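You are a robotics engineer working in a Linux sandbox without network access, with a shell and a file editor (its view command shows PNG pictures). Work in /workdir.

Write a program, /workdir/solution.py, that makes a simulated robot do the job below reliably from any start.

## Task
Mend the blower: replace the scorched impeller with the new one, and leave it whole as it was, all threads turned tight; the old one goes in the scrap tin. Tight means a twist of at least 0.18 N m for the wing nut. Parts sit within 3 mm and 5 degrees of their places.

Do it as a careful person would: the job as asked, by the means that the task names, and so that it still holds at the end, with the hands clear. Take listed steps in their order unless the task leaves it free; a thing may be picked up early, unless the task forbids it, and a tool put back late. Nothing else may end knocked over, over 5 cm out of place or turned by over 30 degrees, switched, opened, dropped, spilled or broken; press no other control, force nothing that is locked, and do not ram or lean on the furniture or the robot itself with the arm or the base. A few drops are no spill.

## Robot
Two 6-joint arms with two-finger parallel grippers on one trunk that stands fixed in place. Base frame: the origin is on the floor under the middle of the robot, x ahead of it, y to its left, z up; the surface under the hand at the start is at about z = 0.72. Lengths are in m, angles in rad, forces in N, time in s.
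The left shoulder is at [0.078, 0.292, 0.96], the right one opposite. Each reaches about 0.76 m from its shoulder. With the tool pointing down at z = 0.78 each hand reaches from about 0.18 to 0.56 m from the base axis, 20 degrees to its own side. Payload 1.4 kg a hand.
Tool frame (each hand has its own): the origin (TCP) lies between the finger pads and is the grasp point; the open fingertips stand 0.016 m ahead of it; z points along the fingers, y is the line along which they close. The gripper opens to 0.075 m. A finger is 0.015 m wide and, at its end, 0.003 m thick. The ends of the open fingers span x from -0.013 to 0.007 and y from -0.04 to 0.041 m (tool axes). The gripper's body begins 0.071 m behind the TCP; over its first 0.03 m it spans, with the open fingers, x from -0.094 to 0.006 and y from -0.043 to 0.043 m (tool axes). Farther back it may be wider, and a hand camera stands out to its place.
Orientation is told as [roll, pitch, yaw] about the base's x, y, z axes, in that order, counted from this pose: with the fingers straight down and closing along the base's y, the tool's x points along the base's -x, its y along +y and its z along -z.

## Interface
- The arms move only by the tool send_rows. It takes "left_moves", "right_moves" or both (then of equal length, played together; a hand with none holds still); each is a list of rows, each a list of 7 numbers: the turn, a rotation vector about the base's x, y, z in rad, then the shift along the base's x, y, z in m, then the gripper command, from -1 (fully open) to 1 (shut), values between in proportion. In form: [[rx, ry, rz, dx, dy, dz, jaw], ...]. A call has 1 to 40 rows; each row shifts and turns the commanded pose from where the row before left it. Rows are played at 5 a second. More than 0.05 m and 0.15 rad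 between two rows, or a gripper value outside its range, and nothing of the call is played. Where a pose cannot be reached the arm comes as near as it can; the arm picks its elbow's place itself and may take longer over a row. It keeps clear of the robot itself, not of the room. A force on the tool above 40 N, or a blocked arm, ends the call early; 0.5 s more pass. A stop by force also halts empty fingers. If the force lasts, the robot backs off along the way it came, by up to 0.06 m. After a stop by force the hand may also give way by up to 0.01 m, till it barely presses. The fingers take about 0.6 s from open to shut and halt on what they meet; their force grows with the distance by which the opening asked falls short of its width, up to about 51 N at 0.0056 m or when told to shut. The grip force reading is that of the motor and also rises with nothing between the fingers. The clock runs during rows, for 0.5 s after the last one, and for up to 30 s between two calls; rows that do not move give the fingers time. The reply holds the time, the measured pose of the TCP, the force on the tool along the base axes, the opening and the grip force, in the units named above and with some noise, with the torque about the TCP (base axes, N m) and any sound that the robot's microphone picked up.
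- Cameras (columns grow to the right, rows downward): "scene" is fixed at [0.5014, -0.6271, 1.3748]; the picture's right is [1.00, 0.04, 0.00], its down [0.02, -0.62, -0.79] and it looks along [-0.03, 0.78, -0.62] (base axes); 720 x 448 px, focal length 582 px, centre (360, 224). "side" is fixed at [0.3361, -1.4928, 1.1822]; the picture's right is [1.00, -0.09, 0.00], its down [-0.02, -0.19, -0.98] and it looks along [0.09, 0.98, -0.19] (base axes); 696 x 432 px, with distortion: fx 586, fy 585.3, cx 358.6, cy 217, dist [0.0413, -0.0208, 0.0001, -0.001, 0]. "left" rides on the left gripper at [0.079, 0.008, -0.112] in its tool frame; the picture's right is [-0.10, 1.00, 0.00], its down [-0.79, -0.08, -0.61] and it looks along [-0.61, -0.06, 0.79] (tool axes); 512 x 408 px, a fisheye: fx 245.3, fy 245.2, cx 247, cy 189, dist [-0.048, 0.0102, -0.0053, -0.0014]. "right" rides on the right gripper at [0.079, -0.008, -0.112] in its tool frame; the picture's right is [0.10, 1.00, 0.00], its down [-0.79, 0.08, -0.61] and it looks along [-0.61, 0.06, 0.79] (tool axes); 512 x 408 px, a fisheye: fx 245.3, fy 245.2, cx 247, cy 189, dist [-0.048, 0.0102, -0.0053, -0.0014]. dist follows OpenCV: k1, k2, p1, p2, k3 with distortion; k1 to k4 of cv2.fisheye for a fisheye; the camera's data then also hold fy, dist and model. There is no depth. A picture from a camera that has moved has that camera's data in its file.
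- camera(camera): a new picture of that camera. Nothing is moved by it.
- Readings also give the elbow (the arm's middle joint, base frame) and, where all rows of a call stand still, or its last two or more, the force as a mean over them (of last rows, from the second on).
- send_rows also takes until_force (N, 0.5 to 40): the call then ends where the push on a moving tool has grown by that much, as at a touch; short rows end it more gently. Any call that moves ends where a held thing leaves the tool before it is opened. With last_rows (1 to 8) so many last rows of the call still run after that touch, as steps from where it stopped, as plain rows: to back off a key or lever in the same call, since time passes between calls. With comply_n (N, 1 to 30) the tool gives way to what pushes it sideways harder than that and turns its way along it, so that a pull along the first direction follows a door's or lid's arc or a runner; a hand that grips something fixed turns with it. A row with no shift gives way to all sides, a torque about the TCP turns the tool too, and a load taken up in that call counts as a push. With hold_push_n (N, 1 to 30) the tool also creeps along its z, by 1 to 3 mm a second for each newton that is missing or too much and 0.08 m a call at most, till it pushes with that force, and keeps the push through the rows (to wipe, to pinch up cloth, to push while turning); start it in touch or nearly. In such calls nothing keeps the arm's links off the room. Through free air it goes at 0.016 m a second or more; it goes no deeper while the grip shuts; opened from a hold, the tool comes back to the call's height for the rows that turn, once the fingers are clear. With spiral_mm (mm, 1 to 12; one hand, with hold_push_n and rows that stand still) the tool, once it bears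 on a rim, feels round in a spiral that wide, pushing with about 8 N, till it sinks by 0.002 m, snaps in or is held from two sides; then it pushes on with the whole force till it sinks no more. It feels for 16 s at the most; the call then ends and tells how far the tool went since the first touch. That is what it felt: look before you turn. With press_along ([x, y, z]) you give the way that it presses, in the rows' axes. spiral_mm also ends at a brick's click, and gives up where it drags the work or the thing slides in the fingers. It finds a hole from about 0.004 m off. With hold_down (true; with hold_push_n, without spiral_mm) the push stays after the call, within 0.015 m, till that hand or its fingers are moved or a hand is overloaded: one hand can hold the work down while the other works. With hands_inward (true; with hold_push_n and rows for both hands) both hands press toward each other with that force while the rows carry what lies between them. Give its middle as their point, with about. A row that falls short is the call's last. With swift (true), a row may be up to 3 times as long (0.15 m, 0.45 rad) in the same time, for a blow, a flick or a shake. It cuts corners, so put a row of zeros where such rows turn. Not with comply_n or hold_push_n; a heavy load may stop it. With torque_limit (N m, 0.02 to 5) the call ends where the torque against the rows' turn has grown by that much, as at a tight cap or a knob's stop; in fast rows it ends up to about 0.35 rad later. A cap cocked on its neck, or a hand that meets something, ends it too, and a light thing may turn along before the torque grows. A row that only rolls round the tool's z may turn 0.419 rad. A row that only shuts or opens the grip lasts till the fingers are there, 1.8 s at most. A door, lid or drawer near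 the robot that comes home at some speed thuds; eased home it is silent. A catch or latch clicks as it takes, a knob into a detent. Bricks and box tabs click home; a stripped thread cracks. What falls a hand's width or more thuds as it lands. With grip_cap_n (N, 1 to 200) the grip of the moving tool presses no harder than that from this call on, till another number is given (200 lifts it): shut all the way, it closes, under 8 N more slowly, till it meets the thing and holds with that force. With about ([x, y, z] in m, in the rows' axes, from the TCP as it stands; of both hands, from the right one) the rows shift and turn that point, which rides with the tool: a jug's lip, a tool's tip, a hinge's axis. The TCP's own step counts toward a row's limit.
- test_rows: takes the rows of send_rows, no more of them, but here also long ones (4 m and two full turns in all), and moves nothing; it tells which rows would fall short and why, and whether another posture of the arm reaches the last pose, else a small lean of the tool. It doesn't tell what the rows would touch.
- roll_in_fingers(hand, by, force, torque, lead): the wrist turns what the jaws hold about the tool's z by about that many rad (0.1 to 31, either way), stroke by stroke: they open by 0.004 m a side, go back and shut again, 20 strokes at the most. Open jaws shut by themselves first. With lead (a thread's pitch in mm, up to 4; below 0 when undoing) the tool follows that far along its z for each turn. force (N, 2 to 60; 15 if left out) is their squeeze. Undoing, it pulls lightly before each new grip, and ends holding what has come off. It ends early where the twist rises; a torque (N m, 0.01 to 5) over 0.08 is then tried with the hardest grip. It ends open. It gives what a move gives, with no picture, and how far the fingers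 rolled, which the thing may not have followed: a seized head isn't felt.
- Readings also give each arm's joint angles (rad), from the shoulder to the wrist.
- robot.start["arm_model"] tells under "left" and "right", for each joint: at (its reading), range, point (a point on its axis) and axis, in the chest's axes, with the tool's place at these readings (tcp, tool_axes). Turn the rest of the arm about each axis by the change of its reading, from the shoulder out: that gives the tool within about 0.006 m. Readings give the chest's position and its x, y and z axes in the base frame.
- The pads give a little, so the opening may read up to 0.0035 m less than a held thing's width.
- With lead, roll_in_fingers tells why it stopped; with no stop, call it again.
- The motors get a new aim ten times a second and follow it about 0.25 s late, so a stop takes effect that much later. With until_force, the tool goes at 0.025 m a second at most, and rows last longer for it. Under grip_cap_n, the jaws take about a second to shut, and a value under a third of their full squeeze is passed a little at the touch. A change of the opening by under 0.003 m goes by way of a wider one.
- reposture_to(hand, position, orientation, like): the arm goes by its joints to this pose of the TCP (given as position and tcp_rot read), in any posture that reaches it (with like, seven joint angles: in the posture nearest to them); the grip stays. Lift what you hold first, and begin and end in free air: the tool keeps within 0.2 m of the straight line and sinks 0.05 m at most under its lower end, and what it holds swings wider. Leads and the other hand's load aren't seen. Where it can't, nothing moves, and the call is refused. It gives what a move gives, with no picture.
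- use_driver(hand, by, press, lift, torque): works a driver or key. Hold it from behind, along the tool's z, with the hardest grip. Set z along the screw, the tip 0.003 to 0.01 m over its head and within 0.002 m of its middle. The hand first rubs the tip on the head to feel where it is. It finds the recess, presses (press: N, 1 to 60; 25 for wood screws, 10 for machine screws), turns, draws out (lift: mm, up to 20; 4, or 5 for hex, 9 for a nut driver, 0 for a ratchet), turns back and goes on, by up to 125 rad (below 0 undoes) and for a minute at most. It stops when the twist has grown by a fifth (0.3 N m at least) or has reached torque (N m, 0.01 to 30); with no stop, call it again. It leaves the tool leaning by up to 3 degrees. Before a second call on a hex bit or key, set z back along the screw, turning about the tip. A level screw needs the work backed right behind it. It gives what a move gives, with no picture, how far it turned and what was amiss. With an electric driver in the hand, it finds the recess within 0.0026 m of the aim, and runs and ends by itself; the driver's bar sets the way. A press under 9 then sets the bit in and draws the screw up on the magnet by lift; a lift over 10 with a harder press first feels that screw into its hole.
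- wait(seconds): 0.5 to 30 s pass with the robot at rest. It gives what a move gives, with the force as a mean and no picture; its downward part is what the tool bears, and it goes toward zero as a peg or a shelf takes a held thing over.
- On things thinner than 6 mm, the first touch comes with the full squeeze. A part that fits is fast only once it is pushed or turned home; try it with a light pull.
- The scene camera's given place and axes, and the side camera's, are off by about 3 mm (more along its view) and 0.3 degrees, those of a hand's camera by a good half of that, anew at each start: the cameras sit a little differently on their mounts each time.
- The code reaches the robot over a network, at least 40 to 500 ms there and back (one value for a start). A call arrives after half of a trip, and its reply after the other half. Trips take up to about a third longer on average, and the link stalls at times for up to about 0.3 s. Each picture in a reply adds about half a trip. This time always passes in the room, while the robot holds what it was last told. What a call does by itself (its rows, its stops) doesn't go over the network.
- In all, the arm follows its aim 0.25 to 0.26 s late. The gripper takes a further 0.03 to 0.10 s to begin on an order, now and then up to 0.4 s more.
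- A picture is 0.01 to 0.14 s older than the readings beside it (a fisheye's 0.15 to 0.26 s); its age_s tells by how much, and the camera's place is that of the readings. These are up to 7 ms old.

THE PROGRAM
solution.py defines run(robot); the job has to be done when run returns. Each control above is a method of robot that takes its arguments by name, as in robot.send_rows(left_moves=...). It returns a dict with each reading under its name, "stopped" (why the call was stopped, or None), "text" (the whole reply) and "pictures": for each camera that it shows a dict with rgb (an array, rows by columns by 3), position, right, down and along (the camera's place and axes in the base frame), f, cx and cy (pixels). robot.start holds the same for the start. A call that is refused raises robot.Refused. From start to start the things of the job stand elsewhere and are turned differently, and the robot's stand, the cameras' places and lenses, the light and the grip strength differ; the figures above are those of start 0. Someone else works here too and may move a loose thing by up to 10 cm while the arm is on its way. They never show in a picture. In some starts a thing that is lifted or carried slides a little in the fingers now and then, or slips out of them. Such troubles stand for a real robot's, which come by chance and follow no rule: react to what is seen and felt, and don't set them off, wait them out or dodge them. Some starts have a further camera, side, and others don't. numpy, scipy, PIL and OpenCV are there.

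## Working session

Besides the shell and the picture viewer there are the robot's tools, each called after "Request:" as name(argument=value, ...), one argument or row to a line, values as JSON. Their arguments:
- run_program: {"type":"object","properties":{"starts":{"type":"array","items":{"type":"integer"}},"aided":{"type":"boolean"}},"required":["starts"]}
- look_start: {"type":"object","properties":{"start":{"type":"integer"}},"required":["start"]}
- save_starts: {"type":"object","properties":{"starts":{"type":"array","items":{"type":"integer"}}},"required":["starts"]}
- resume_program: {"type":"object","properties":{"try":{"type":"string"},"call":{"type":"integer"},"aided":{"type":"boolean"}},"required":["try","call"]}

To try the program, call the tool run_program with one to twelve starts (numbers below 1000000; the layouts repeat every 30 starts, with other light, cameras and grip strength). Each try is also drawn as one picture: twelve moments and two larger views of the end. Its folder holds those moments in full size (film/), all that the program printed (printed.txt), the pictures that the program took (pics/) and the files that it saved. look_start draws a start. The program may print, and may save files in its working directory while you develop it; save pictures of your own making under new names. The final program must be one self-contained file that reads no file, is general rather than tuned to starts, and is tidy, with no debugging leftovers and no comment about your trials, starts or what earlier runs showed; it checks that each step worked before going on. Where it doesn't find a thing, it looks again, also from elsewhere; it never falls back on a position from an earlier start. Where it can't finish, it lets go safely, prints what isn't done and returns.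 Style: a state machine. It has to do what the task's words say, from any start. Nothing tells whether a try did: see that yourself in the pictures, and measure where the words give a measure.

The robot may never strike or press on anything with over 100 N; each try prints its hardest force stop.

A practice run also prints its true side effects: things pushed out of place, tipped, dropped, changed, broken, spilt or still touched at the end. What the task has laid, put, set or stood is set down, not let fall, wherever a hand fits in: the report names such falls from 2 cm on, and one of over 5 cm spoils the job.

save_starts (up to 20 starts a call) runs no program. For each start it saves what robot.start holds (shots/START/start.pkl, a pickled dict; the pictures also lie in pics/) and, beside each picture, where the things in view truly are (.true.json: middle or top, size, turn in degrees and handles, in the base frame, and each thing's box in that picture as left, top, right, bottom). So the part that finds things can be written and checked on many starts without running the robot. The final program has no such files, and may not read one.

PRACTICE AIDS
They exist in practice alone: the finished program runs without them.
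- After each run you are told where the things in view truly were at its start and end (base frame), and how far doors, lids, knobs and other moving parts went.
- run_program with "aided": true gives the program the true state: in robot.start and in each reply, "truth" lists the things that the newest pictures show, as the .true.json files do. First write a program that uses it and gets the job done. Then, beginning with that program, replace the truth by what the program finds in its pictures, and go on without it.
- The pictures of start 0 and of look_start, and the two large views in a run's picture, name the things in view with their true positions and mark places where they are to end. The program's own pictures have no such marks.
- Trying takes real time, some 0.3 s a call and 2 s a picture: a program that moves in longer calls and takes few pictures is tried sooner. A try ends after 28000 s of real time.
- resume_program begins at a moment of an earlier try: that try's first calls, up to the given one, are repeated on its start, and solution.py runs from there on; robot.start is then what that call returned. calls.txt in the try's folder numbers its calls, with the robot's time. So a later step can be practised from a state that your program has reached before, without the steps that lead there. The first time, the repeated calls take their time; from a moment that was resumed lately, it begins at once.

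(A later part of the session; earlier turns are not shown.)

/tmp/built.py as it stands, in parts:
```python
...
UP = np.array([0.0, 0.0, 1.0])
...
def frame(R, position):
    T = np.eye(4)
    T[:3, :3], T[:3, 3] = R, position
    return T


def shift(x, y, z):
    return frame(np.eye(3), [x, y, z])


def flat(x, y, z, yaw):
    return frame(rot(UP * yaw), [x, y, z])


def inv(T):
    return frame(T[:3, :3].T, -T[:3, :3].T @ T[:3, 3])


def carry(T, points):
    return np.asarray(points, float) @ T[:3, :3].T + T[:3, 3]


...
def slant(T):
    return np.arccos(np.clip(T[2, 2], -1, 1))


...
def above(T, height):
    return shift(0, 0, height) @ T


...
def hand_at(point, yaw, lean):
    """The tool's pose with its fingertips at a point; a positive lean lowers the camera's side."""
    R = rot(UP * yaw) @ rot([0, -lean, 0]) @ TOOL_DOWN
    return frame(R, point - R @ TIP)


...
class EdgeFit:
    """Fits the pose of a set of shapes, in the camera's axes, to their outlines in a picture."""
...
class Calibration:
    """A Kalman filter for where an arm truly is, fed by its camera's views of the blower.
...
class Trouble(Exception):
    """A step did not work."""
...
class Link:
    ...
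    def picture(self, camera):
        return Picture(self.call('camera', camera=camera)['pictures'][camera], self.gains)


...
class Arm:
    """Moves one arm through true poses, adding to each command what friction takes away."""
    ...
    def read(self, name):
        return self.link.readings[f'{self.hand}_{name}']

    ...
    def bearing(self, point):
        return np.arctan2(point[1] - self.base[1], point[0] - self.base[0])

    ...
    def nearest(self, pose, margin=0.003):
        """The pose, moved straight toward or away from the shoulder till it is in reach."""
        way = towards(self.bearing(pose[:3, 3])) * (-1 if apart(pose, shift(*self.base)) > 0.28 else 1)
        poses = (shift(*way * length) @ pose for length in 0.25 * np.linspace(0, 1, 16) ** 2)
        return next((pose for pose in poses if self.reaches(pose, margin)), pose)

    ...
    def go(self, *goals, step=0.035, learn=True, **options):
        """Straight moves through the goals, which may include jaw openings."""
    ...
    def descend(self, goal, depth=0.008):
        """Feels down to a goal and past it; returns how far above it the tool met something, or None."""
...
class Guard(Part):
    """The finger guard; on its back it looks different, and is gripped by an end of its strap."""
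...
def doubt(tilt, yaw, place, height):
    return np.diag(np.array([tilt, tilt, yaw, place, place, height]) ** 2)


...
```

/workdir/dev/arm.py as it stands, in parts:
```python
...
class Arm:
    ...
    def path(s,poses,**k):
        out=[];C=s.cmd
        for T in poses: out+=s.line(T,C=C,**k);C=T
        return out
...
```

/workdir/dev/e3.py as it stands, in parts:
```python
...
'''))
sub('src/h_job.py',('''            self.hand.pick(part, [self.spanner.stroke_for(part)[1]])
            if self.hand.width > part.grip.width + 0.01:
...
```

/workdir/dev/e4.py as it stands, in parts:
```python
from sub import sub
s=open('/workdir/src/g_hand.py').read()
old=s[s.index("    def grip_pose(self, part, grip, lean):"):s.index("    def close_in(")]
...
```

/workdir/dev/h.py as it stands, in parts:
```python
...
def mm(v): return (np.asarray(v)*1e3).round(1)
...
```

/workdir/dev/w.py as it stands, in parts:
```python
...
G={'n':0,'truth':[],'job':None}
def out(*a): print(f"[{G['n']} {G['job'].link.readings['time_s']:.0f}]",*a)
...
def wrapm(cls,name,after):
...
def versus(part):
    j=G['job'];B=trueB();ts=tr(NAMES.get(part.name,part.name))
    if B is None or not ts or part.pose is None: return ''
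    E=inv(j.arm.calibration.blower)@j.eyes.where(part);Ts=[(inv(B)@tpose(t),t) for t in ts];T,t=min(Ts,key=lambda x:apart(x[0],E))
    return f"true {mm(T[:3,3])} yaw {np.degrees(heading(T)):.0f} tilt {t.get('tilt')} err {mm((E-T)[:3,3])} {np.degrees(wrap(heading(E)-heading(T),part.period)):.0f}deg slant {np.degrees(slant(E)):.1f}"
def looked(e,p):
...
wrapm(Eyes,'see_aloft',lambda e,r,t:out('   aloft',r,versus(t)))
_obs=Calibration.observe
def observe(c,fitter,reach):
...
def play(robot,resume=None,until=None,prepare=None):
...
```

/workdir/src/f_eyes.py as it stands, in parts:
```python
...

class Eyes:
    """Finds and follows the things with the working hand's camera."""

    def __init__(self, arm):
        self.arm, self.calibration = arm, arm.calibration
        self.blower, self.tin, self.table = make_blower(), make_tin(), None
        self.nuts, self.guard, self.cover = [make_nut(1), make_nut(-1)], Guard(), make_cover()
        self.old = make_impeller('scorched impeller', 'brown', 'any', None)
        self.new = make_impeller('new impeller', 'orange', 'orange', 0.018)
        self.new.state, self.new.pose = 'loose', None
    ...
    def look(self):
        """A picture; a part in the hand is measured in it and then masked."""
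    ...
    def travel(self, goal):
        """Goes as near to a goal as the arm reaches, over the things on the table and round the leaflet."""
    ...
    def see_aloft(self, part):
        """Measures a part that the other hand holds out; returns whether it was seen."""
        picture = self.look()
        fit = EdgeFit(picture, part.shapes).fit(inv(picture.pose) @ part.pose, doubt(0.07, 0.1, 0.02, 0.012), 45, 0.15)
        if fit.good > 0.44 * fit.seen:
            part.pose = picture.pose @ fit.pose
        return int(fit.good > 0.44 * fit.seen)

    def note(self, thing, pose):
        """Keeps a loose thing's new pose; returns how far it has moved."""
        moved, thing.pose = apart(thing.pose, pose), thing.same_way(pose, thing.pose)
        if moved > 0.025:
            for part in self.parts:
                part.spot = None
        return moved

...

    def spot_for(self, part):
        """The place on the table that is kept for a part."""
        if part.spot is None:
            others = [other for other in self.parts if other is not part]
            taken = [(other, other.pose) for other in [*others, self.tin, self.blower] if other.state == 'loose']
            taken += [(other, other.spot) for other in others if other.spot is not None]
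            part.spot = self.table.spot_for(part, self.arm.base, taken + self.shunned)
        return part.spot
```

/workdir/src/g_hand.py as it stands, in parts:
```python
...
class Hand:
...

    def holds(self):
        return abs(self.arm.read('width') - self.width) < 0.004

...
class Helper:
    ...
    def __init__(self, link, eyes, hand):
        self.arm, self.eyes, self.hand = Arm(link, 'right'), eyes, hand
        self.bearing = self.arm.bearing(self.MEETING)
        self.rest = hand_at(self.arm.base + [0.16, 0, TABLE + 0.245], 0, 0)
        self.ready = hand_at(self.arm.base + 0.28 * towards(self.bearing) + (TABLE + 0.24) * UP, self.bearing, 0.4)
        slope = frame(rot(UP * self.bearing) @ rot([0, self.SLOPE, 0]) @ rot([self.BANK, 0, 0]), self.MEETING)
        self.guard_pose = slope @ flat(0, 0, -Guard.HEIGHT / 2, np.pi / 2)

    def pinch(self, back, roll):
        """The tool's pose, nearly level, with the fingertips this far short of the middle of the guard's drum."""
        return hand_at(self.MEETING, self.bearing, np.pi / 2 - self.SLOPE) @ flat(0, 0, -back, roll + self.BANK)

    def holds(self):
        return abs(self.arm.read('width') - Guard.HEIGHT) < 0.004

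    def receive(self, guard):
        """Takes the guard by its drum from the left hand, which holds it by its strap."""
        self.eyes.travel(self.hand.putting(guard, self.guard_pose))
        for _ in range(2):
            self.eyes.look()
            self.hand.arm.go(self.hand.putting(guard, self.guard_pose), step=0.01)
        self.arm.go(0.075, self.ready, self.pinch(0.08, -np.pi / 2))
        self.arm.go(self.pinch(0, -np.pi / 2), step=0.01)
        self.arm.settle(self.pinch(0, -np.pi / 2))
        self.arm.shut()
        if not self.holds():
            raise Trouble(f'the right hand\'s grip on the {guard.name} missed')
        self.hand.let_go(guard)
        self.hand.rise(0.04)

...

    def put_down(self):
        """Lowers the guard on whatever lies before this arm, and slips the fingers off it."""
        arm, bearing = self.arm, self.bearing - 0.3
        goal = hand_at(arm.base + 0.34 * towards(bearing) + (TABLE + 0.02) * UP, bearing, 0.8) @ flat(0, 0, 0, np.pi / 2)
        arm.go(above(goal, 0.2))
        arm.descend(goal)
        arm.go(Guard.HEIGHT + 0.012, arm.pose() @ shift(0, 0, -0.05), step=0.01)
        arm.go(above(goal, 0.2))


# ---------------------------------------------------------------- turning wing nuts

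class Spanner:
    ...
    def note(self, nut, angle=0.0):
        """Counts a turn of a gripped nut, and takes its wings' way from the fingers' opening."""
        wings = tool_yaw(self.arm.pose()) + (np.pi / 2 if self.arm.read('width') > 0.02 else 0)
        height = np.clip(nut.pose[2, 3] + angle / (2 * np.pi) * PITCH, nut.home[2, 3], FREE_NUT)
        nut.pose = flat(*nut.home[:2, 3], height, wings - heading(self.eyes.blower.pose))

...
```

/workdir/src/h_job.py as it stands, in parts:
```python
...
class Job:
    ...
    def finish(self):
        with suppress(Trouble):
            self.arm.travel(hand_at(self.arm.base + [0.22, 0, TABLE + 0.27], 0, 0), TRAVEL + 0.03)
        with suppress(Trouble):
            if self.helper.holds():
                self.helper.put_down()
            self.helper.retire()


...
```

```bash
cd /workdir; cat src/c_arm.py; cat src/e_table.py; cat dev/port.py; ls runs/045_start41/pics | tail -70 | tr '\n' ' '
```

```text
# ---------------------------------------------------------------- an arm's kinematics and their errors

JOINTS = [0, 1, 3, 4, 5, 6]


class Chain:
    """The six moving joints of one arm, as its motors see them."""

    def __init__(self, start, hand):
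        model = start['arm_model'][hand]
        chest = frame(np.array(start['chest axes']).T, start['chest position'])
        self.zero = np.array(model['at'])[JOINTS]
        self.limits = np.array(model['range'])[JOINTS].T
        self.points = carry(chest, model['point'])[JOINTS]
        axes = np.array(model['axis'])[JOINTS] @ chest[:3, :3].T
        self.axes = axes / np.linalg.norm(axes, axis=1, keepdims=True)
        self.tool = frame(orthonormal(chest[:3, :3] @ np.array(model['tool_axes']).T), carry(chest, model['tcp']))

    def links(self, q):
        """The tool's pose, and each joint's axis and a point on it."""
        R, p, axes, points = np.eye(3), np.zeros(3), [], []
        for axis, point, angle in zip(self.axes, self.points, q - self.zero):
            axes.append(R @ axis)
            points.append(R @ point + p)
            R = R @ rot(axis * angle)
            p = points[-1] - R @ point
        return frame(R, p) @ self.tool, np.array(axes), np.array(points)

    def pose(self, q):
        return self.links(q)[0]

    def jacobian(self, q):
        T, axes, points = self.links(q)
        return T, np.vstack([axes.T, cross(axes, T[:3, 3] - points).T])

    def solve(self, goal, q):
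        """Joint angles for a pose, from a seed; None if there are none nearby."""
        for _ in range(30):
            T, J = self.jacobian(q)
            miss = np.r_[rotvec(goal[:3, :3] @ T[:3, :3].T), goal[:3, 3] - T[:3, 3]]
            if abs(miss).max() < 1e-5:
                return q
            step = np.linalg.solve(J.T @ J + 1e-6 * np.eye(6), J.T @ miss)
            q = q + step * min(1, 0.4 / abs(step).max())
        return None

    def loads(self, q):
        """Rough gravity torques at the joints."""
        T, axes, points = self.links(q)
        centres = np.array([points[1:3].mean(0), points[2:4].mean(0), points[3:5].mean(0), points[5],
                            carry(T, [-0.035, 0, -0.1])])
        weights = -9.8 * np.array([1.2, 1.0, 0.45, 0.4, 0.9]) * (np.arange(5) + 2 > np.arange(6)[:, None])
        levers = np.einsum('jm,jmk->jk', weights, centres[None] - points[:, None])
        return (cross(levers, UP) * axes).sum(1)


class Calibration:
    """A Kalman filter for where an arm truly is, fed by its camera's views of the blower.

    Its state: joint offsets, sag under load, play (which fades as the arm moves on), the
    camera's seat on the hand, and the blower's pose.
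    """

    OFFSET, SAG, PLAY, SEAT, BLOWER = (slice(6 * i, 6 * i + 6) for i in range(5))
    PLAY_SPREAD = np.array([2, 2, 2, 4, 5, 5]) / 1000

    def __init__(self, chain, mount):
        self.chain, self.mount = chain, mount
        self.origin, self.seen_from = np.eye(4), chain.zero
        self.forget()

    def forget(self):
        self.state = np.zeros(30)
        self.spread = np.diag(np.r_[[0.025] * 6, 0, 0.002, 0.003, 0.012, 0.02, 0.02, self.PLAY_SPREAD,
                                    [0.003] * 3, 0.0012, 0.0012, 0.002, np.zeros(6)] ** 2)

    def place_blower(self, pose, distance, angle):
        self.origin = pose
        self.state[self.BLOWER] = self.spread[self.BLOWER] = self.spread[:, self.BLOWER] = 0
        self.spread[self.BLOWER, self.BLOWER] = np.diag(np.r_[1e-4, 1e-4, angle, distance, distance, 1e-3] ** 2)

    @property
    def blower(self):
        return self.origin @ exp6(self.state[self.BLOWER])

    @property
    def seat(self):
        return self.mount @ exp6(self.state[self.SEAT])

    def kept(self, q):
        return np.exp(-abs(q - self.seen_from).max() / 0.6)

    def bend(self, q):
        """True joint angles less those read."""
        x = self.state
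        return x[self.OFFSET] + x[self.SAG] * self.chain.loads(q) + x[self.PLAY] * self.kept(q)

    def move_to(self, q):
        kept = 0.9 * self.kept(q)
        self.state[self.PLAY] *= kept
        self.spread[self.PLAY] *= kept
        self.spread[:, self.PLAY] *= kept
        self.spread[self.PLAY, self.PLAY] += np.diag((1 - kept ** 2) * self.PLAY_SPREAD ** 2)
        self.spread[self.BLOWER, self.BLOWER] += np.diag([0, 0, 5e-4, 5e-5, 5e-5, 0]) ** 2
        self.seen_from = q

    def tool(self, state):
        """The tool in the blower's axes."""
        q = self.seen_from
        true = q + state[self.OFFSET] + state[self.SAG] * self.chain.loads(q) + state[self.PLAY]
        return inv(self.origin @ exp6(state[self.BLOWER])) @ self.chain.pose(true)

    def view(self, state):
        """The blower in the camera's axes."""
        return inv(self.tool(state) @ self.mount @ exp6(state[self.SEAT]))

    def observe(self, fitter, reach):
        """Fits the blower's edges and takes the result in; returns the share that fits, or 0 if too few do."""
        expected = self.view(self.state)
        J = np.array([log6(inv(expected) @ self.view(self.state + d)) for d in np.eye(30) * 1e-5]).T / 1e-5
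        spread = J @ self.spread @ J.T + np.eye(6) * 1e-8
        T, information, good, seen = fitter.fit(expected, spread, reach)
        if good < max(30, 0.33 * seen):
            return 0
        weight = np.linalg.inv(spread)
        gain = self.spread @ J.T @ weight
        for _ in range(3):
            self.state = self.state + gain @ log6(inv(self.view(self.state)) @ T)
        self.spread = self.spread - gain @ (spread - np.linalg.inv(information + weight)) @ gain.T
        return good / seen

    def feel(self, point, height):
        """Takes in that a point of the tool touches the blower at this height."""
        now, *moved = [carry(self.tool(self.state + d), point)[2] for d in np.eye(31, 30, -1) * 1e-5]
        slope = (np.array(moved) - now) / 1e-5
        gain = self.spread @ slope / (slope @ self.spread @ slope + 0.0003 ** 2)
        self.state = self.state + gain * (height - now)
        self.spread = self.spread - np.outer(gain, slope @ self.spread)


# ---------------------------------------------------------------- moving an arm

class Trouble(Exception):
    """A step did not work."""


class Slip(Trouble):
    """The fingers have lost their hold."""


class Link:
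    """The robot, with its newest readings."""

    def __init__(self, robot):
        self.robot, self.readings = robot, robot.start
        self.gains = colour_gains(np.float32(robot.start['pictures']['left']['rgb']))
        self.heard = ''

    def call(self, name, **arguments):
        try:
            reply = getattr(self.robot, name)(**arguments)
        except self.robot.Refused as refusal:
            raise Trouble(f'the robot refused: {refusal}') from None
        if 'left_position' in reply:
            self.readings = reply
        self.heard += str(reply.get('heard', ''))
        return reply

    def picture(self, camera):
        return Picture(self.call('camera', camera=camera)['pictures'][camera], self.gains)


def jaw_for(width):
    return float(np.clip(1 - 2 * width / 0.075, -1, 1))


def easing(steps):
    """Shares of a way of so many full steps, slowing down toward its end."""
    shares = np.cumsum([1.0] * max(1, int(np.ceil(steps - 0.6))) + [0.45, 0.15])
    return shares / shares[-1]


class Friction:
    """A Kalman filter for how far the joints trail their commands, fed by free moves.

    Its state: the error of the command that is kept track of (a turn and a shift), each
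    joint's steady lag, and its drag, which counts along the way that it has last moved.
    """

    ERROR = np.array([3, 3, 3, 1, 1, 1]) / 1000
    NOISE = np.array([3, 4, 6, 5, 4, 4]) / 1000

    def __init__(self):
        self.state = np.r_[np.zeros(6), 0, -4, -3, 0, 0, 0, 3.5, 12.5, 7, 5.5, 5.5, 6] / 1000
        self.spread = np.diag(np.r_[np.zeros(6), [0.002] * 12] ** 2)

    def unsettle(self, amount):
        self.spread[:6, :6] += np.diag((amount * self.ERROR) ** 2)

    @staticmethod
    def shares(loads):
        """The shoulder's drag grows with its load."""
        return np.array([1, 0.4 + 0.06 * loads[1], 1, 1, 1, 1])

    def lag_and_drag(self, loads):
        return self.state[6:12], np.maximum(self.state[12:], 0.001) * self.shares(loads)

    def learn(self, trailing, jacobian, loads, way, moved):
        """Takes in how far the joints that have moved trail; returns the tracked command's error."""
        self.spread += np.diag(np.r_[0.3 * self.ERROR, [0.0003] * 6, [0.00015] * 6] ** 2)
        H = np.hstack([np.linalg.inv(jacobian), np.eye(6), np.diag(way * self.shares(loads))])[moved]
        spread = H @ self.spread @ H.T + np.diag(self.NOISE[moved] ** 2)
        gain, most = self.spread @ H.T @ np.linalg.inv(spread), 2.5 * np.sqrt(np.diag(spread))
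        state = self.state + gain @ np.clip(trailing[moved] - H @ self.state, -most, most)
        self.state, self.spread = np.r_[np.zeros(6), state[6:]], self.spread - gain @ H @ self.spread
        return state[:6]


class Arm:
    """Moves one arm through true poses, adding to each command what friction takes away."""

    def __init__(self, link, hand):
        self.link, self.hand = link, hand
        start = link.robot.start
        self.chain = Chain(start, hand)
        self.base = self.chain.points[0] * [1, 1, 0]
        self.calibration = Calibration(self.chain, inv(self.read_pose()) @ Picture(start['pictures'][hand]).pose)
        self.friction, self.jaw = Friction(), jaw_for(self.read('width'))
        self.start_over(2)

    def start_over(self, doubt):
        """Takes the robot's command to be where the arm is, as it is after a stop."""
        self.command, self.commanded, self.goal = self.read_pose(), self.joints(), self.pose()
        self.way = np.zeros(6)
        self.friction.unsettle(doubt)

    def read(self, name):
        return self.link.readings[f'{self.hand}_{name}']

    def read_pose(self):
        roll, pitch, yaw = self.read('tcp_rot')
        return frame(rot(UP * yaw) @ rot([0, pitch, 0]) @ rot([roll, 0, 0]) @ TOOL_DOWN, self.read('position'))

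    def joints(self):
        coarse = np.array(self.read('joint angles'))[JOINTS]
        fine = self.chain.solve(self.read_pose(), coarse)
        return coarse if fine is None else fine

    def pose(self):
        q = self.joints()
        return self.chain.pose(q + self.calibration.bend(q))

    def miss(self):
        return self.pose()[:3, 3] - self.goal[:3, 3]

    def bearing(self, point):
        return np.arctan2(point[1] - self.base[1], point[0] - self.base[0])

    def roll(self, pose):
        return wrap(tool_yaw(pose) - self.bearing(pose[:3, 3]))

    def posture(self, pose):
        """True joint angles for a pose, with the elbow up; None if there are none."""
        side = self.chain.axes[0, 2]
        seed = [side * self.bearing(pose[:3, 3]), 0.3, 1.3, 1.4, np.pi / 2, -side * self.roll(pose)]
        return self.chain.solve(pose, np.array(seed))

    def readings_at(self, true):
        """The joint readings that go with true angles; None if the joints cannot go there."""
        if true is None:
            return None
        q = true - self.calibration.bend(true - self.calibration.bend(true))
        low, high = self.chain.limits
        return q if (q > low + 0.015).all() and (q < high - 0.015).all() and q[2] > 0.36 else None

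    def reaches(self, pose, margin=0.006):
        farther = shift(*towards(self.bearing(pose[:3, 3])) * margin) @ pose
        return self.readings_at(self.posture(farther)) is not None and abs(self.roll(pose)) < 1.8

    def nearest(self, pose, margin=0.003):
        """The pose, moved straight toward or away from the shoulder till it is in reach."""
        way = towards(self.bearing(pose[:3, 3])) * (-1 if apart(pose, shift(*self.base)) > 0.28 else 1)
        poses = (shift(*way * length) @ pose for length in 0.25 * np.linspace(0, 1, 16) ** 2)
        return next((pose for pose in poses if self.reaches(pose, margin)), pose)

    def look(self):
        """A picture whose pose is the camera's true one, as far as that is known."""
        picture = self.link.picture(self.hand)
        self.calibration.move_to(self.joints())
        picture.hide_gripper(self.calibration.seat, self.read('width'))
        picture.pose = self.camera()
        return picture

    def camera(self):
        return self.pose() @ self.calibration.seat

    def aim_at(self, pose):
        q = self.readings_at(self.posture(pose))
        if q is None:
            raise Trouble(f'a pose is out of the {self.hand} arm\'s reach')
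        return q

    def follow(self, steps, learn=False, **options):
        """Plays poses; a number among them is a jaw opening, taken up while the tool stands still."""
        aims = [self.aim_at(step) if np.ndim(step) else None for step in steps]
        rows, resting, travel = [], self.joints(), np.zeros(6)
        for step, q in zip(steps, aims):
            if q is None:
                self.jaw = jaw_for(step)
                rows.append([0.0] * 6 + [self.jaw])
                continue
            lag, drag = self.friction.lag_and_drag(self.chain.loads(q))
            moves = abs(q - resting) > 0.0007
            self.way = np.where(moves, np.sign(q - resting), self.way)
            travel, resting = travel + abs(q - resting) * moves, np.where(moves, q, resting)
            slack = np.clip(self.commanded - resting - lag, -drag, drag)
            self.commanded = resting + lag + np.where(travel > 0, self.way * drag, slack)
            rows += self.rows_to(self.chain.pose(self.commanded), options.get('swift'))
            self.goal = step
        stopped = self.send(rows, **options)
        if learn and travel.max() > 0.02:
            self.learn(travel > 0.02)
        return stopped

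    def send(self, rows, **options):
        """Sends rows; returns whether the torque limit, if there is one, has ended them."""
        for i in range(0, len(rows), 40):
            reply = self.link.call('send_rows', **{f'{self.hand}_moves': rows[i:i + 40]}, **options)
            fault = reply['stopped'] or next((key for key in reply if 'out of reach' in key), None)
            if fault:
                self.start_over(8 if 'reach' in fault else 3)
                if 'torque_limit' in options and 'torque' in fault:
                    return True
                raise (Slip if 'left the tool' in fault else Trouble)(f'the {self.hand} arm was stopped: {fault}')
        return False

    def rows_to(self, command, swift=False):
        """Rows from the last command to this one, rounded as the robot rounds them."""
        spin, way = rotvec(command[:3, :3] @ self.command[:3, :3].T), command[:3, 3] - self.command[:3, 3]
        parts = int(max(norm(way) / 0.049, norm(spin) / 0.148) / (3 if swift else 1)) + 1
        row = np.round(np.r_[spin, way] / parts, 4)
        self.command = frame(rot(row[:3] * parts) @ self.command[:3, :3], self.command[:3, 3] + row[3:] * parts)
        return [row.tolist() + [self.jaw]] * parts

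    def learn(self, moved):
        q = self.joints()
        jacobian = self.chain.jacobian(q)[1]
        error = self.friction.learn(self.commanded - q, jacobian, self.chain.loads(q), self.way, moved)
        self.command = frame(rot(-error[:3]) @ self.command[:3, :3], self.command[:3, 3] - error[3:])
        self.commanded = self.commanded - np.linalg.solve(jacobian, error)

    def shut(self):
        """Closes the fingers; returns their opening."""
        with suppress(Slip):
            self.follow([0.0], grip_cap_n=45)
        return self.read('width')

    def glide(self, start, goal, step):
        """Poses on a straight line, turning the way that the joints allow."""
        begin, end = self.posture(start), self.posture(goal)
        if begin is None or end is None:
            raise Trouble(f'a pose is out of the {self.hand} arm\'s reach')
        way = goal[:3, 3] - start[:3, 3]
        turn = max(abs(end - begin)[3:].max(), norm(rotvec(goal[:3, :3] @ start[:3, :3].T)))
        poses = [frame(self.chain.pose(begin + s * (end - begin))[:3, :3], start[:3, 3] + s * way)
                 for s in easing(max(norm(way) / step, turn / 0.13))]
        return [self.nearest(pose, 0) for pose in poses[:-1]] + [goal]

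    def go(self, *goals, step=0.035, learn=True, **options):
        """Straight moves through the goals, which may include jaw openings."""
        steps, here = [], self.pose()
        for goal in goals:
            if np.ndim(goal):
                steps, here = steps + self.glide(here, goal, step), goal
            else:
                steps.append(goal)
        self.follow(steps + [here], learn, **options)

    def travel(self, goal, height):
        """Goes to a goal; unless that is close by, with the fingertips at this height or more on the way."""
        here, way = self.pose(), []
        if apart(here, goal) > 0.03 or abs(self.roll(here) - self.roll(goal)) > 0.5:
            rises = [(pose, height - carry(pose, TIP)[2]) for pose in (here, goal)]
            way = [self.nearest(above(pose, rise)) for pose, rise in rises if rise > 0.003]
        self.go(*way, goal)

    def stretch(self, pose):
        """How far the arm is stretched out, from 0 to 1; the more, the softer it is and the coarser its steps."""
        return ramp(apart(pose, shift(*self.base)), 0.4, 0.51)

    def settle(self, goal):
        """Small corrections in free air, till the tool is as near to the goal as friction allows."""
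        q, self.goal, within = self.aim_at(goal), goal, 0.0013 + 0.0008 * self.stretch(goal)
        levers = np.maximum(np.linalg.norm(self.chain.jacobian(q)[1][3:], axis=0), 0.1)
        (lag, drag), spent = self.friction.lag_and_drag(self.chain.loads(q)), 0.0
        for _ in range(7):
            miss = norm(self.miss())
            if miss < within or spent > 0.016:
                break
            short, spent = q - self.joints(), spent + min(miss, 0.005)
            moves, way = abs(short) * levers > 0.3 * within, np.sign(short)
            onward = self.commanded + short * min(1, 0.005 / miss) + way * 0.0005
            back = q + lag + way * drag * 0.7
            self.commanded = np.where(moves, np.where(way == self.way, onward, back), self.commanded)
            self.way = np.where(moves, way, self.way)
            self.send(self.rows_to(self.chain.pose(self.commanded)) + [[0.0] * 6 + [self.jaw]])

    def descend(self, goal, depth=0.008):
        """Feels down to a goal and past it; returns how far above it the tool met something, or None."""
        height = level = self.pose()[2, 3] - goal[2, 3]
        track, lag, stall = [(level, height)], 0.0, 0.0055 + 0.003 * self.stretch(goal)
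        while height > -depth:
            level -= 0.003 if lag > 0.002 else np.clip(level + 0.003, 0.004, 0.012)
            self.go(above(goal, level), step=0.006, learn=False)
            height = self.pose()[2, 3] - goal[2, 3]
            lag = height - level
            stalled = any(asked - level > stall and got - height < 0.002 for asked, got in track)
            if lag > 0.015 or (lag > 0.004 and stalled) or apart(self.pose(), goal) > stall + 0.002:
                return height
            track.append((level, height))
        return None


# ---------------------------------------------------------------- room on the table

TRAVEL = TABLE + 0.112
HAND = 0.001 * np.array([[x, side * y, z] for side in (-1, 1) for x, y, z in (
    (0, 30, 16), (-53, 40, -50), (-94, 0, -71), (-94, 43, -71), (-94, 43, -110), (-45, 43, -90), (100, 25, -100))])
BLOWER_BOXES = [Box(0, 0.008, 0.105, 0.062), Box(0, 0.084, 0.086, 0.046), Box(0, 0.096, 0.03, 0.03),
                *around(2, 0, Placed(shift(0.017, 0.07, 0), Box(0.04, 0.07, 0.015, 0.031)))]


def copies(points, places, yaws):
    """Points turned by each of the yaws and moved to each of the places."""
    (x, y, z), cos, sin = points.T, np.cos(yaws)[:, None], np.sin(yaws)[:, None]
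    return np.stack([cos * x - sin * y, sin * x + cos * y, z + 0 * cos], -1) + places[:, None]


class Table:
    """A map of the bare table top, with the leaflet that stands on it."""

    CELL = 0.005

    def __init__(self, pictures, blower):
        self.places, self.blower = level_grid([0.42, 0.25, TABLE], 0.6, self.CELL), blower
        bare = np.zeros(self.places.shape[:2], np.uint8)
        for picture in pictures:
            rgb, seen = picture.from_above(self.places)
            bare |= seen & (share(rgb, 'wood') > 0.5)
        bare = cv2.morphologyEx(bare, cv2.MORPH_OPEN, disc(1))
        _, patches, sizes, _ = cv2.connectedComponentsWithStats(bare)
        if len(sizes) < 2:
            raise Trouble('there is no bare table in sight')
        bare = np.uint8(patches == 1 + sizes[1:, cv2.CC_STAT_AREA].argmax())
        top = cv2.fillConvexPoly(0 * bare, cv2.convexHull(cv2.findNonZero(bare)), 1)
        self.room, self.inland = (cv2.distanceTransform(free, cv2.DIST_L2, 5) * self.CELL for free in (bare, top))
        self.beam = Thing('robot\'s cross-beam', [Box(-0.12, 0.12, 0.12, 0.43, 'dark')], 'grey', np.pi)
        self.beam.pose = shift(0.04, 0, TABLE + 0.11)
        self.leaflet = Thing('leaflet', [Box(-0.15, 0.15, 0.21, 0.04, 'light')], 'grey', 2 * np.pi)
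        self.leaflet.pose = self.leaflet_foot(np.float32(bare)) @ frame(rot([-0.47, 0, 0]), [0, 0.007, 0.113])

    def leaflet_foot(self, bare):
        """The pose of the leaflet's foot: a covered oblong with bare table before it and at its ends."""
        found = []
        for yaw in np.radians(np.arange(0, 360, 3)):
            x, y, _ = (level_grid([0, 0, 0], 0.27, self.CELL) @ rot(UP * yaw)).transpose(2, 0, 1)
            inside = (abs(x) < 0.205) & (abs(y) < 0.092)
            front, ends = (abs(x) < 0.205) & (abs(y + 0.11) < 0.01), (abs(abs(x) - 0.225) < 0.01) & (abs(y) < 0.092)
            kernel = np.float32(front / front.sum() + ends / ends.sum() - 4 * inside / inside.sum())
            scores = cv2.filter2D(bare, -1, kernel, borderType=cv2.BORDER_CONSTANT)
            scores *= (self.places - self.blower.pose[:3, 3]) @ towards(yaw + np.pi / 2) > 0.15
            found.append((scores.max(), flat(*self.places.reshape(-1, 3)[scores.argmax()], yaw)))
        return max(found, key=first)[1]

    def least(self, distances, places):
        """The least of a map's values over each row of places."""
        return sample(distances, (places - self.places[0, 0])[..., 1::-1] / self.CELL).min(-1)

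    def hand_room(self, hands):
        """How well each row of points on a hand keeps clear of the leaflet, the blower and the robot."""
        leaflet, blower, beam = (thing.distance(thing.pose, hands).min(-1)
                                 for thing in (self.leaflet, self.blower, self.beam))
        room = np.minimum(leaflet, 0.06) + 2 * np.minimum(leaflet - 0.025, 0) + np.minimum(blower, 0.03)
        return np.where((beam < 0.03) | (leaflet <= 0), -1, room)

    def finger_room(self, pose, opening):
        """How far the open hand stays from the blower; below zero where it would meet it."""
        edges = np.linspace(FINGER[:, None], FINGER[None], 5).reshape(-1, 3) + [0, opening / 2, 0]
        points = carry(inv(self.blower.pose) @ pose, np.vstack([edges, edges * [1, -1, 1], HAND[HAND[:, 2] < -0.06]]))
        return min(np.maximum(box.corners.min(0) - points, points - box.corners.max(0)).max(1).min()
                   for box in BLOWER_BOXES)

    def headroom(self, places):
        """How far a hand that travels over these places stays from the leaflet, measured from its axis."""
        return self.leaflet.distance(self.leaflet.pose, places * [1, 1, 0] + TRAVEL * UP)

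    def spot_for(self, part, base, taken):
        """The best pose to set a part down in, clear of the (thing, pose) pairs that are taken."""
        places = self.places[::2, ::2][self.room[::2, ::2] > 0.01]
        places = places[(abs(np.linalg.norm((places - base)[:, :2], axis=1) - 0.36) < 0.13) & (places[:, 0] > 0.22)]
        if not len(places):
            raise Trouble('there is no bare table in reach')
        rolls = np.tile([0, -0.4, 0.4, -0.8, 0.8, -1.2, 1.2], len(places))
        places = np.repeat(places, 7, 0)
        yaws = np.arctan2(places[:, 1] - base[1], places[:, 0] - base[0]) + rolls
        outline = np.array(list(product(np.linspace(-1, 1, 9), np.linspace(-1, 1, 5), [0])))
        covered = copies(outline * np.maximum(part.half, 0.02), places, yaws - part.grip.turn)
        room = np.min([self.least(self.room, covered)]
                      + [thing.distance(pose, covered).min(1) for thing, pose in taken], 0)
        hands = copies(carry(hand_at(part.grip.height * UP, 0, 0.3), HAND), places, yaws)
        offsets = places - self.blower.pose[:3, 3]
        way = places[:, None] - np.linspace(0, 0.7, 6)[:, None] * offsets[:, None]
        score = (3 * np.minimum(room, 0.03) + 2 * self.hand_room(hands) + np.minimum(self.headroom(way).min(1), 0.14)
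                 + 0.3 * np.minimum(self.least(self.inland, covered), 0.08)
                 + 1.5 * np.minimum(self.beam.distance(self.beam.pose, way).min(1), 0.17)
                 - 0.04 * np.linalg.norm(offsets, axis=1) - 0.006 * abs(rolls))
        best = np.argmax(score - (room < 0.006))
        if room[best] < 0.006:
            raise Trouble(f'there is no room for the {part.name}')
        return flat(*places[best], yaws[best] - part.grip.turn)
# resumes an older checkpoint with today's classes: port.play(robot, run, ck, start, until)
import w
from w import *
class Shim:
    def __init__(s,robot,start): s.__dict__.update(robot=robot,start=start)
    def __getattr__(s,k): return getattr(s.robot,k)
def play(robot,run,ck,until=None,prepare=None):
    sys.stdout=open('out.txt','w',1)
    start=pickle.load(open(f"/workdir/shots/{run.split('start')[1]}/start.pkl",'rb'))
    old,g=pickle.load(open(f'/workdir/runs/{run}/ck/{ck}.pkl','rb'));G.update(g)
    job=Job(Shim(robot,start));job.link.readings=robot.start if 'left_position' in robot.start else old.link.readings
    for k in('calibration','friction','command','commanded','goal','way','jaw'): setattr(job.arm,k,getattr(old.arm,k))
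    job.helper.arm.start_over(2);job.helper.arm.jaw=-1
    e,o=job.eyes,old.eyes;e.calibration=job.arm.calibration
    for a,b in zip(e.parts+[e.tin,e.blower],o.parts+[o.tin,o.blower]):
        a.state,a.pose=b.state,b.pose
        if hasattr(b,'spot'): a.spot=b.spot
    e.table=o.table;e.table.blower=e.blower;job.hand.width=old.hand.width
    job.steps=job.steps[-len(old.steps):];job.prepared=True;job.failures=old.failures;job.state=getattr(job,old.state.__name__)
    G['job']=job
    if prepare: prepare(job)
    w.loop(job,until)
587_left.json 587_left.png 589_left.json 589_left.png 591_left.json 591_left.png 597_scene.json 597_scene.png 598_right.json 598_right.png 604_left.json 604_left.png 614_left.json 614_left.png 616_left.json 616_left.png 618_left.json 618_left.png 621_left.json 621_left.png 623_left.json 623_left.png 625_left.json 625_left.png 628_left.json 628_left.png 630_left.json 630_left.png 633_left.json 633_left.png 636_left.json 636_left.png 638_left.json 638_left.png 640_left.json 640_left.png 647_scene.json 647_scene.png 648_right.json 648_right.png 655_left.json 655_left.png 657_left.json 657_left.png 659_left.json 659_left.png 665_left.json 665_left.png 667_left.json 667_left.png 669_left.json 669_left.png 676_left.json 676_left.png 678_left.json 678_left.png 680_left.json 680_left.png 686_left.json 686_left.png 688_left.json 688_left.png 690_left.json 690_left.png 696_left.json 696_left.png 699_left.json 699_left.png 701_left.json 701_left.png 
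```

```bash
cd /workdir; cp -r src dev/src_045; python - <<'E'
import re
p='src/g_hand.py';s=open(p).read()
old=s[s.index("    def pinch(self, back, roll):"):s.index("    def holds(self):\n        return abs(self.arm.read('width') - Guard")]
new='''    def pinch(self, back, roll):
        """The tool's pose, nearly level, with the fingertips this far short of the middle of the guard's drum."""
        return hand_at(self.aim, self.bearing, np.pi / 2 - self.SLOPE) @ flat(0, 0, -back, roll + self.BANK)

    def sight(self, guard):
        """Aims at the guard by this arm's own camera, since the arms do not agree well; returns whether it was seen."""
        pose = aloft(self.arm.look(), guard, shift(*self.aim - self.MEETING) @ self.guard_pose)
        if pose is not None:
            self.aim = carry(pose, Guard.HEIGHT / 2 * UP)
        return pose is not None

'''
s=s.replace(old,new)
s=s.replace('''        self.arm.go(0.075, self.ready, self.pinch(0.08, -np.pi / 2))
        self.arm.go(self.pinch(0, -np.pi / 2), step=0.01)
''','''        self.arm.go(0.075, self.ready)
        self.aim, views = self.MEETING, 0
        for back, roll in ((0.09, 0), (0.08, -0.7), (0.07, -np.pi / 2), (0.045, -np.pi / 2)):
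            self.arm.go(self.pinch(back, roll))
            views += self.sight(guard)
        if views < 2:
            raise Trouble(f'the right hand does not see the {guard.name}')
        self.arm.go(self.pinch(0, -np.pi / 2), step=0.01)
''')
s=s.replace("        self.bearing = self.arm.bearing(self.MEETING)\n","        self.aim, self.bearing = self.MEETING, self.arm.bearing(self.MEETING)\n")
open(p,'w').write(s)
p='src/f_eyes.py';s=open(p).read()
old=s[s.index("        picture = self.look()\n        fit = EdgeFit(picture, part.shapes).fit(inv(picture.pose) @ part.pose, doubt(0.07"):s.index("    def note(self, thing, pose):")]
s=s.replace(old,'''        pose = aloft(self.look(), part, part.pose)
        part.pose = part.pose if pose is None else pose
        return pose is not None

''')
s=s.replace('''class Eyes:
''','''def aloft(picture, part, pose):
    """The pose of a part that the other hand holds out, from a rough one; None if it is not seen."""
    fit = EdgeFit(picture, part.shapes).fit(inv(picture.pose) @ pose, doubt(0.07, 0.1, 0.02, 0.02), 60, 0.15)
    return picture.pose @ fit.pose if fit.good > 0.44 * fit.seen else None


class Eyes:
''')
open(p,'w').write(s)
p='dev/w.py';s=open(p).read()
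s=s.replace("_obs=Calibration.observe","""_look=Arm.look
def armlook(a):
    p=_look(a);j=G['job']
    if a.hand=='right' or j.helper.holds():
        os.makedirs('aloft',exist_ok=True);pickle.dump(dict(picture=p,hand=a.hand,upturned=j.eyes.guard.upturned,pose=shift(*j.helper.aim-j.helper.MEETING)@j.helper.guard_pose if a.hand=='right' else j.eyes.guard.pose,tool=a.pose()),open(f"aloft/{G['n']}.pkl",'wb'))
    return p
Arm.look=armlook
wrapm(Helper,'sight',lambda h,r,g:out('   sight',r,mm(h.aim-h.MEETING)))
_obs=Calibration.observe""")
open(p,'w').write(s)
E
cat dev/h.py dev/build.py dev/hm.py; cd dev; python build.py dev; cat ../solution.py
```

```text
import sys,pickle,os,time,glob
src=''.join(open(f).read() for f in sorted(glob.glob('/workdir/src/[a-y]_*.py')))
_f=f'/tmp/built.py'
exec(compile(src,_f,'exec'))
try: open(_f,'w').write(src)
except Exception: pass
np.set_printoptions(suppress=True,linewidth=220,precision=4)
rad=np.radians
def mm(v): return (np.asarray(v)*1e3).round(1)
def tpose(t):
    if 'top' in t: return flat(*t['top'][:2],.72,rad(t['yaw']))
    return flat(*t['centre'][:2],t['foot_top_z'][0],rad(t['yaw']))
# build.py final|dev
import sys,glob
if sys.argv[1]=='dev':
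    open('/workdir/solution.py','w').write("import sys\nsys.path.insert(0,'/workdir/dev')\nimport w\ndef run(robot): w.play(robot)\n")
else:
    open('/workdir/solution.py','w').write(open('/workdir/src/0_head.txt').read()+''.join(open(f).read() for f in sorted(glob.glob('/workdir/src/[a-y]_*.py'))))
# kinematic dry run of the hand-over
from ov import *
from common import load
import mock
for i in (0,):
  for far in (0,np.pi):
   for lean in (.2,.5,-.1):
    s,th=load(i);job=Job(mock.Rob(s));arm,eyes,hand,H=job.arm,job.eyes,job.hand,job.helper
    class T: 
        leaflet=None
        def hand_room(s,h): return np.zeros(len(h))
        def headroom(s,w): return np.ones(len(w))
    eyes.table=T();path=[];S={a:dict(q=a.joints(),w=.075) for a in (arm,H.arm)}
    def fake(a):
        a.joints=lambda:S[a]['q'];a.read=lambda n:S[a]['w']
        def follow(steps,learn=False,**o):
            for st in steps:
                if np.ndim(st):
                    q=a.aim_at(st);path.append((a.hand,q,abs(q-S[a]['q']).max(),st,H.arm.pose(),arm.pose()));S[a]['q']=q;a.goal=st
                else: S[a]['w']=st if st>0 else .021 if a is H.arm else .0577
        a.follow=follow;a.settle=lambda g:follow([g]);a.descend=lambda g,*x:a.go(above(g,0))
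    fake(arm);fake(H.arm);p=Picture(s['pictures']['left']);eyes.look=lambda:p;eyes.see_aloft=lambda t:1
    import h;h.agreed=lambda f,pose,sp:(0,0,pose)
    H.retire();g=eyes.guard;g.lay(True);g.state='loose';g.pose=flat(.4,.2,TABLE,far)
    arm.go(g.pose@hand_at([.066,0,.011],far,lean));hand.take_over(g);path.clear()
    try:
        H.receive(g);n=len(path);H.hand_back(g)
    except Trouble as e:
        import traceback;traceback.print_exc();continue
    R=np.array([x[1] for x in path if x[0]=='right']);print(far,lean,len(path),'jump',max(x[2] for x in path).round(2),R.min(0).round(2),R.max(0).round(2),'gap',mm(min(np.linalg.norm(carry(x[4],HAND)[:,None]-carry(x[5],HAND),axis=2).min() for x in path)),'low',min(carry(x[4],HAND)[:,2].min() for x in path).round(3), 'roll',arm.roll(arm.pose()).round(2))
H.arm.go(H.ready,H.pinch(0,np.pi/2));H.put_down();H.retire();print(H.arm.pose())
import sys
sys.path.insert(0,'/workdir/dev')
import w
def run(robot): w.play(robot)
```

```bash
cd /workdir; python - <<'E'
p='src/g_hand.py';s=open(p).read()
old=s[s.index("    def put_down(self):"):s.index("# ---------------------------------------------------------------- turning wing nuts")]
new='''    def put_down(self, guard):
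        """Lowers the guard on bare table in this arm's reach, and slips the fingers off it."""
        arm, spot = self.arm, self.eyes.free_spot(guard, self.arm.base + [0.04, 0, 0])[:3, 3]
        goal = arm.nearest(hand_at(spot + 0.02 * UP, arm.bearing(spot), 0.8) @ flat(0, 0, 0, np.pi / 2))
        arm.travel(above(goal, 0.05), self.MEETING[2])
        arm.descend(goal)
        arm.go(Guard.HEIGHT + 0.012, arm.nearest(arm.pose() @ shift(0, 0, -0.04)), step=0.01)
        arm.go(arm.nearest(above(arm.pose(), 0.16)))


'''
s=s.replace(old,new);open(p,'w').write(s)
p='src/f_eyes.py';s=open(p).read()
old=s[s.index("    def spot_for(self, part):"):]
new='''    def free_spot(self, part, base):
        """A place on the table for a part, in the reach of the arm that has this base."""
        others = [other for other in self.parts if other is not part]
        taken = [(other, other.pose) for other in [*others, self.tin, self.blower] if other.state == 'loose']
        taken += [(other, other.spot) for other in others if other.spot is not None]
        return self.table.spot_for(part, base, taken + self.shunned)

    def spot_for(self, part):
        """The place on the table that is kept for a part."""
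        if part.spot is None:
            part.spot = self.free_spot(part, self.arm.base)
        return part.spot
'''
s=s.replace(old,new);open(p,'w').write(s)
p='src/h_job.py';s=open(p).read()
s=s.replace("self.helper.put_down()","self.helper.put_down(self.eyes.guard)");open(p,'w').write(s)
p='dev/w.py';s=open(p).read()
s=s.replace("""    return f"true {mm(T[:3,3])}""","""    if part is j.eyes.guard and slant(E)>.1: E=frame(E[:3,:3],carry(E,.0105*UP));T=frame(T[:3,:3],carry(inv(B),t['centre']))
    return f"true {mm(T[:3,3])}""");open(p,'w').write(s)
E
cat > solution.py <<'E'
import sys,os
sys.path.insert(0,'/workdir/dev')
import port
CK={35:('028_start35',434),36:('028_start36',309),41:('028_start41',505),30:('028_start30',420),37:('028_start37',311),39:('028_start39',327)}
def run(robot):
    run,ck=CK[int(os.getcwd().split('start')[-1].split('/')[0])]
    port.play(robot,run,ck,lambda job:len(job.steps)<8 or job.failures>3)
E
cp solution.py dev/stub_ck.py; cd dev; python -c "import w"
```

```text
(no output)
```

Request:
resume_program(
  try="028_start41",
  call=505,
  aided=true,
)

```text
start 41: the program ran to its end; ended at 1056 s after 120 calls; force stops 0; side effects: blower guard is still touched; picture: runs/046_start41/film.png
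truly, at the start (base frame, m): blower body middle [0.558, 0.094, 0.762], turned -113.0 degrees; blue fan cover middle [0.54, 0.101, 0.799], turned -113.0 degrees; finger guard middle [0.54, 0.101, 0.804], turned -113.0 degrees; impeller middle [0.596, 0.321, 0.747], turned -126.0 degrees; wing nut middle [0.568, 0.167, 0.805], turned -113.0 degrees; wing nut middle [0.512, 0.035, 0.805], turned -113.0 degrees; scorched impeller middle [0.54, 0.101, 0.787], turned -113.0 degrees; scrap tin top [0.607, -0.147, 0.724], turned -84.0 degrees
truly, at the end (base frame, m): blower body middle [0.558, 0.094, 0.762], turned -112.0 degrees; blue fan cover middle [0.54, 0.102, 0.799], turned -112.0 degrees; finger guard middle [0.339, 0.136, 0.934], turned 153.0 degrees; impeller middle [0.596, 0.321, 0.747], turned -126.0 degrees; wing nut middle [0.419, -0.02, 0.729], turned 157.0 degrees; wing nut middle [0.344, 0.09, 0.729], turned -91.0 degrees; scorched impeller middle [0.54, 0.102, 0.787], turned -112.0 degrees; scrap tin top [0.607, -0.147, 0.724], turned -84.0 degrees; spares board middle [0.578, 0.369, 0.724], turned -120.0 degrees; scrap tin middle [0.607, -0.147, 0.737], turned -84.0 degrees; leaflet middle [0.812, 0.09, 0.853], turned -95.0 degrees
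```

```bash
cd /workdir/runs/046_start41; cat out.txt | cut -c1-200 | grep -v "find \|landing"; ls aloft; cat /workdir/dev/ov.py
```

```text
[505 813] RECOVER finger guard on the table 8
[507 816] LOOK_AGAIN finger guard on the table 8
[519 837]    seek finger guard True true [ 30.7 155.4   0. ] yaw -174 tilt 180 err [1.9 2.2 1. ] 0deg slant 0.0
[519 837] TAKE finger guard on the table 8
[532 869]    grip 0.0217 42.7 miss [ 0.7 -0.2 -0.8] tipB [ 95.  162.2  11. ]
[534 871]    held finger guard grip pt [65.6  0.2  2.6] ytilt -0.4 true [ 30.3 156.3  42. ] yaw -174 tilt 180 err [-1.5  1.8  1.2] -1deg slant 0.3
[534 871] DELIVER finger guard on the table 8
[536 877]    held finger guard grip pt [65.7 -0.2  2. ] ytilt -0.3 true [-44.6 197.2 212. ] yaw 86 tilt 159 err [-0.1  2.   2.7] -1deg slant 21.2
[538 879]    held finger guard grip pt [65.7 -0.2  2. ] ytilt -0.2 true [-45.3 201.3 212. ] yaw 86 tilt 159 err [-0.2  2.2  1.7] -1deg slant 21.0
[542 888]    sight False [0. 0. 0.]
[544 891]    sight False [0. 0. 0.]
[546 895]    sight True [ -1.5 -21.1 -26.2]
[548 897]    sight False [ -1.5 -21.1 -26.2]
Trouble: the right hand does not see the finger guard.
[548 897] RECOVER finger guard on the table 8
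[554 915]    held finger guard grip pt [66.   0.1  2.3] ytilt -0.3 true [222.4 246.5  38. ] yaw 131 tilt 179 err [3.6 4.3 0.9] -0deg slant 0.2
[560 926]    met -0.9 miss [ 0.5 -1.   8.1] F [-0.4, -0.2, 5.4]
[563 930] LOOK_AGAIN finger guard on the table 8
[575 954]    seek finger guard True true [224.2 247.3   0. ] yaw 132 tilt 180 err [3.8 0.1 1.2] -1deg slant 0.0
[575 954] TAKE finger guard on the table 8
[585 979]    grip 0.0216 43.3 miss [ 0.6 -1.3 -1. ] tipB [268.3 198.7  10.9]
[587 982]    held finger guard grip pt [66.3  1.   2.9] ytilt -0.2 true [225.  245.4  42. ] yaw 131 tilt 180 err [1.7 2.2 1.3] -1deg slant 0.1
[587 982] DELIVER finger guard on the table 8
[589 987]    held finger guard grip pt [66.3  0.7  2.2] ytilt -0.2 true [-46.2 200.9 213. ] yaw 86 tilt 160 err [-0.8  2.2  1.9] -1deg slant 20.8
[591 989]    held finger guard grip pt [66.2  0.8  2. ] ytilt -0.1 true [-46.3 198.7 212. ] yaw 85 tilt 160 err [1.4 1.9 1.4] -0deg slant 21.0
[595 998]    sight False [0. 0. 0.]
[597 1001]    sight False [0. 0. 0.]
[599 1005]    sight True [  5.8 -11.9 -31.3]
[601 1007]    sight False [  5.8 -11.9 -31.3]
Trouble: the right hand does not see the finger guard.
[601 1007] RECOVER finger guard on the table 8
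[605 1021] LOOK_AGAIN finger guard on the table 8
[607 1023]    held finger guard grip pt [66.4  0.8  2. ] ytilt -0.1 true [  1.1  81.9 136. ] yaw 91 tilt 179 err [-1.2  2.1  1.3] -1deg slant 0.1
[609 1026]    held finger guard grip pt [66.4  0.8  1.7] ytilt -0.1 true [ 52.5  65.7 135. ] yaw 39 tilt 180 err [-0.5  0.1  2.3] -1deg slant 0.7
[611 1031]    held finger guard grip pt [66.6  1.   2.7] ytilt -0.1 true [-50.3  62.3 134. ] yaw 141 tilt 179 err [-0.   1.3  1.2] -1deg slant 0.6
[611 1031] DELIVER finger guard on the table 8
[613 1035]    held finger guard grip pt [66.8  0.6  2. ] ytilt -0.1 true [-45.8 200.  212. ] yaw 86 tilt 160 err [1.4 2.  2.4] -1deg slant 20.8
[615 1037]    held finger guard grip pt [66.7  0.6  1.9] ytilt -0.0 true [-45.8 200.  212. ] yaw 86 tilt 160 err [-0.   2.6  2. ] -1deg slant 21.0
[619 1046]    sight False [0. 0. 0.]
[621 1049]    sight False [0. 0. 0.]
[623 1053]    sight False [0. 0. 0.]
[625 1055]    sight False [0. 0. 0.]
Trouble: the right hand does not see the finger guard.
[625 1055] RECOVER finger guard on the table 8
[625 1055] END cpu 33
542.pkl
544.pkl
546.pkl
548.pkl
595.pkl
597.pkl
599.pkl
601.pkl
619.pkl
621.pkl
623.pkl
625.pkl
from h import *
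def overlay(p,T,shapes,z=3,box=None,cols=None):
    """p picture, T pose of shapes in camera axes"""
    f=EdgeFit(p,shapes);pts,at,nr,cs=f.edges(T)
    if box is None:
        c=(at.min(0)+at.max(0))/2;h=max(40,(at.max(0)-at.min(0)).max()/2+12);box=(c[0]-h,c[1]-h,2*h)
    x0,y0,s=box;k=z/s
    M=np.array([[k,0,(-x0+.5)*k-.5],[0,k,(-y0+.5)*k-.5]]);im=cv2.warpAffine(np.clip(p.rgb*(.6+.4*p.mask[...,None]),0,255).astype(np.uint8),M,(z,z),flags=cv2.INTER_CUBIC)
    for a in at: cv2.circle(im,tuple(int(v) for v in np.round(M@[*a,1])),1,(0,255,0),-1)
    return im
def sheet(ims,cols,out):
    while len(ims)%cols: ims=ims+[ims[0]*0]
    cv2.imwrite(out,np.vstack([np.hstack(ims[i:i+cols]) for i in range(0,len(ims),cols)])[...,::-1])
def plane(p,T,z,reach,size):
    g=level_grid([0,0,z],reach,2*reach/(size-1));rgb,seen=p.from_above(carry(T,g.reshape(-1,3)).reshape(g.shape));return np.clip(rgb,0,255).astype(np.uint8)[::-1,::-1].copy()
def lookpic(f):
    L=pickle.load(open(f,'rb'));p=Picture(dict(L['meta'],rgb=cv2.imdecode(L['png'],1)),L['gains']);p.hide_gripper(L['seat'],L['width']);p.pose=L['pose'];return p,L
def looks(d,lo=0,hi=1e9): return [n for n in sorted(int(os.path.basename(f)[:-4]) for f in glob.glob(d+'/looks/*.pkl')) if lo<=n<=hi]
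def blower_view(f,size=500,box=None):
    p,L=lookpic(f);parts={'fan cover':make_cover(),'finger guard':Guard(),'wing nut':make_nut(1),'scorched impeller':make_impeller('o','brown','any',None),'new impeller':make_impeller('o','orange','orange',None)};sh=make_blower().shapes
    for n,st,T in L['parts']:
        if st=='fitted': sh=sh+[Placed(T,s,mute=n!='fan cover') for s in parts[n].shapes]
        if st=='held':
            for s in parts[n].shapes: p.hide(carry(T,s.corners))
    return overlay(p,inv(L['tool']@L['seat'])@L['B'],sh,size,box)
```

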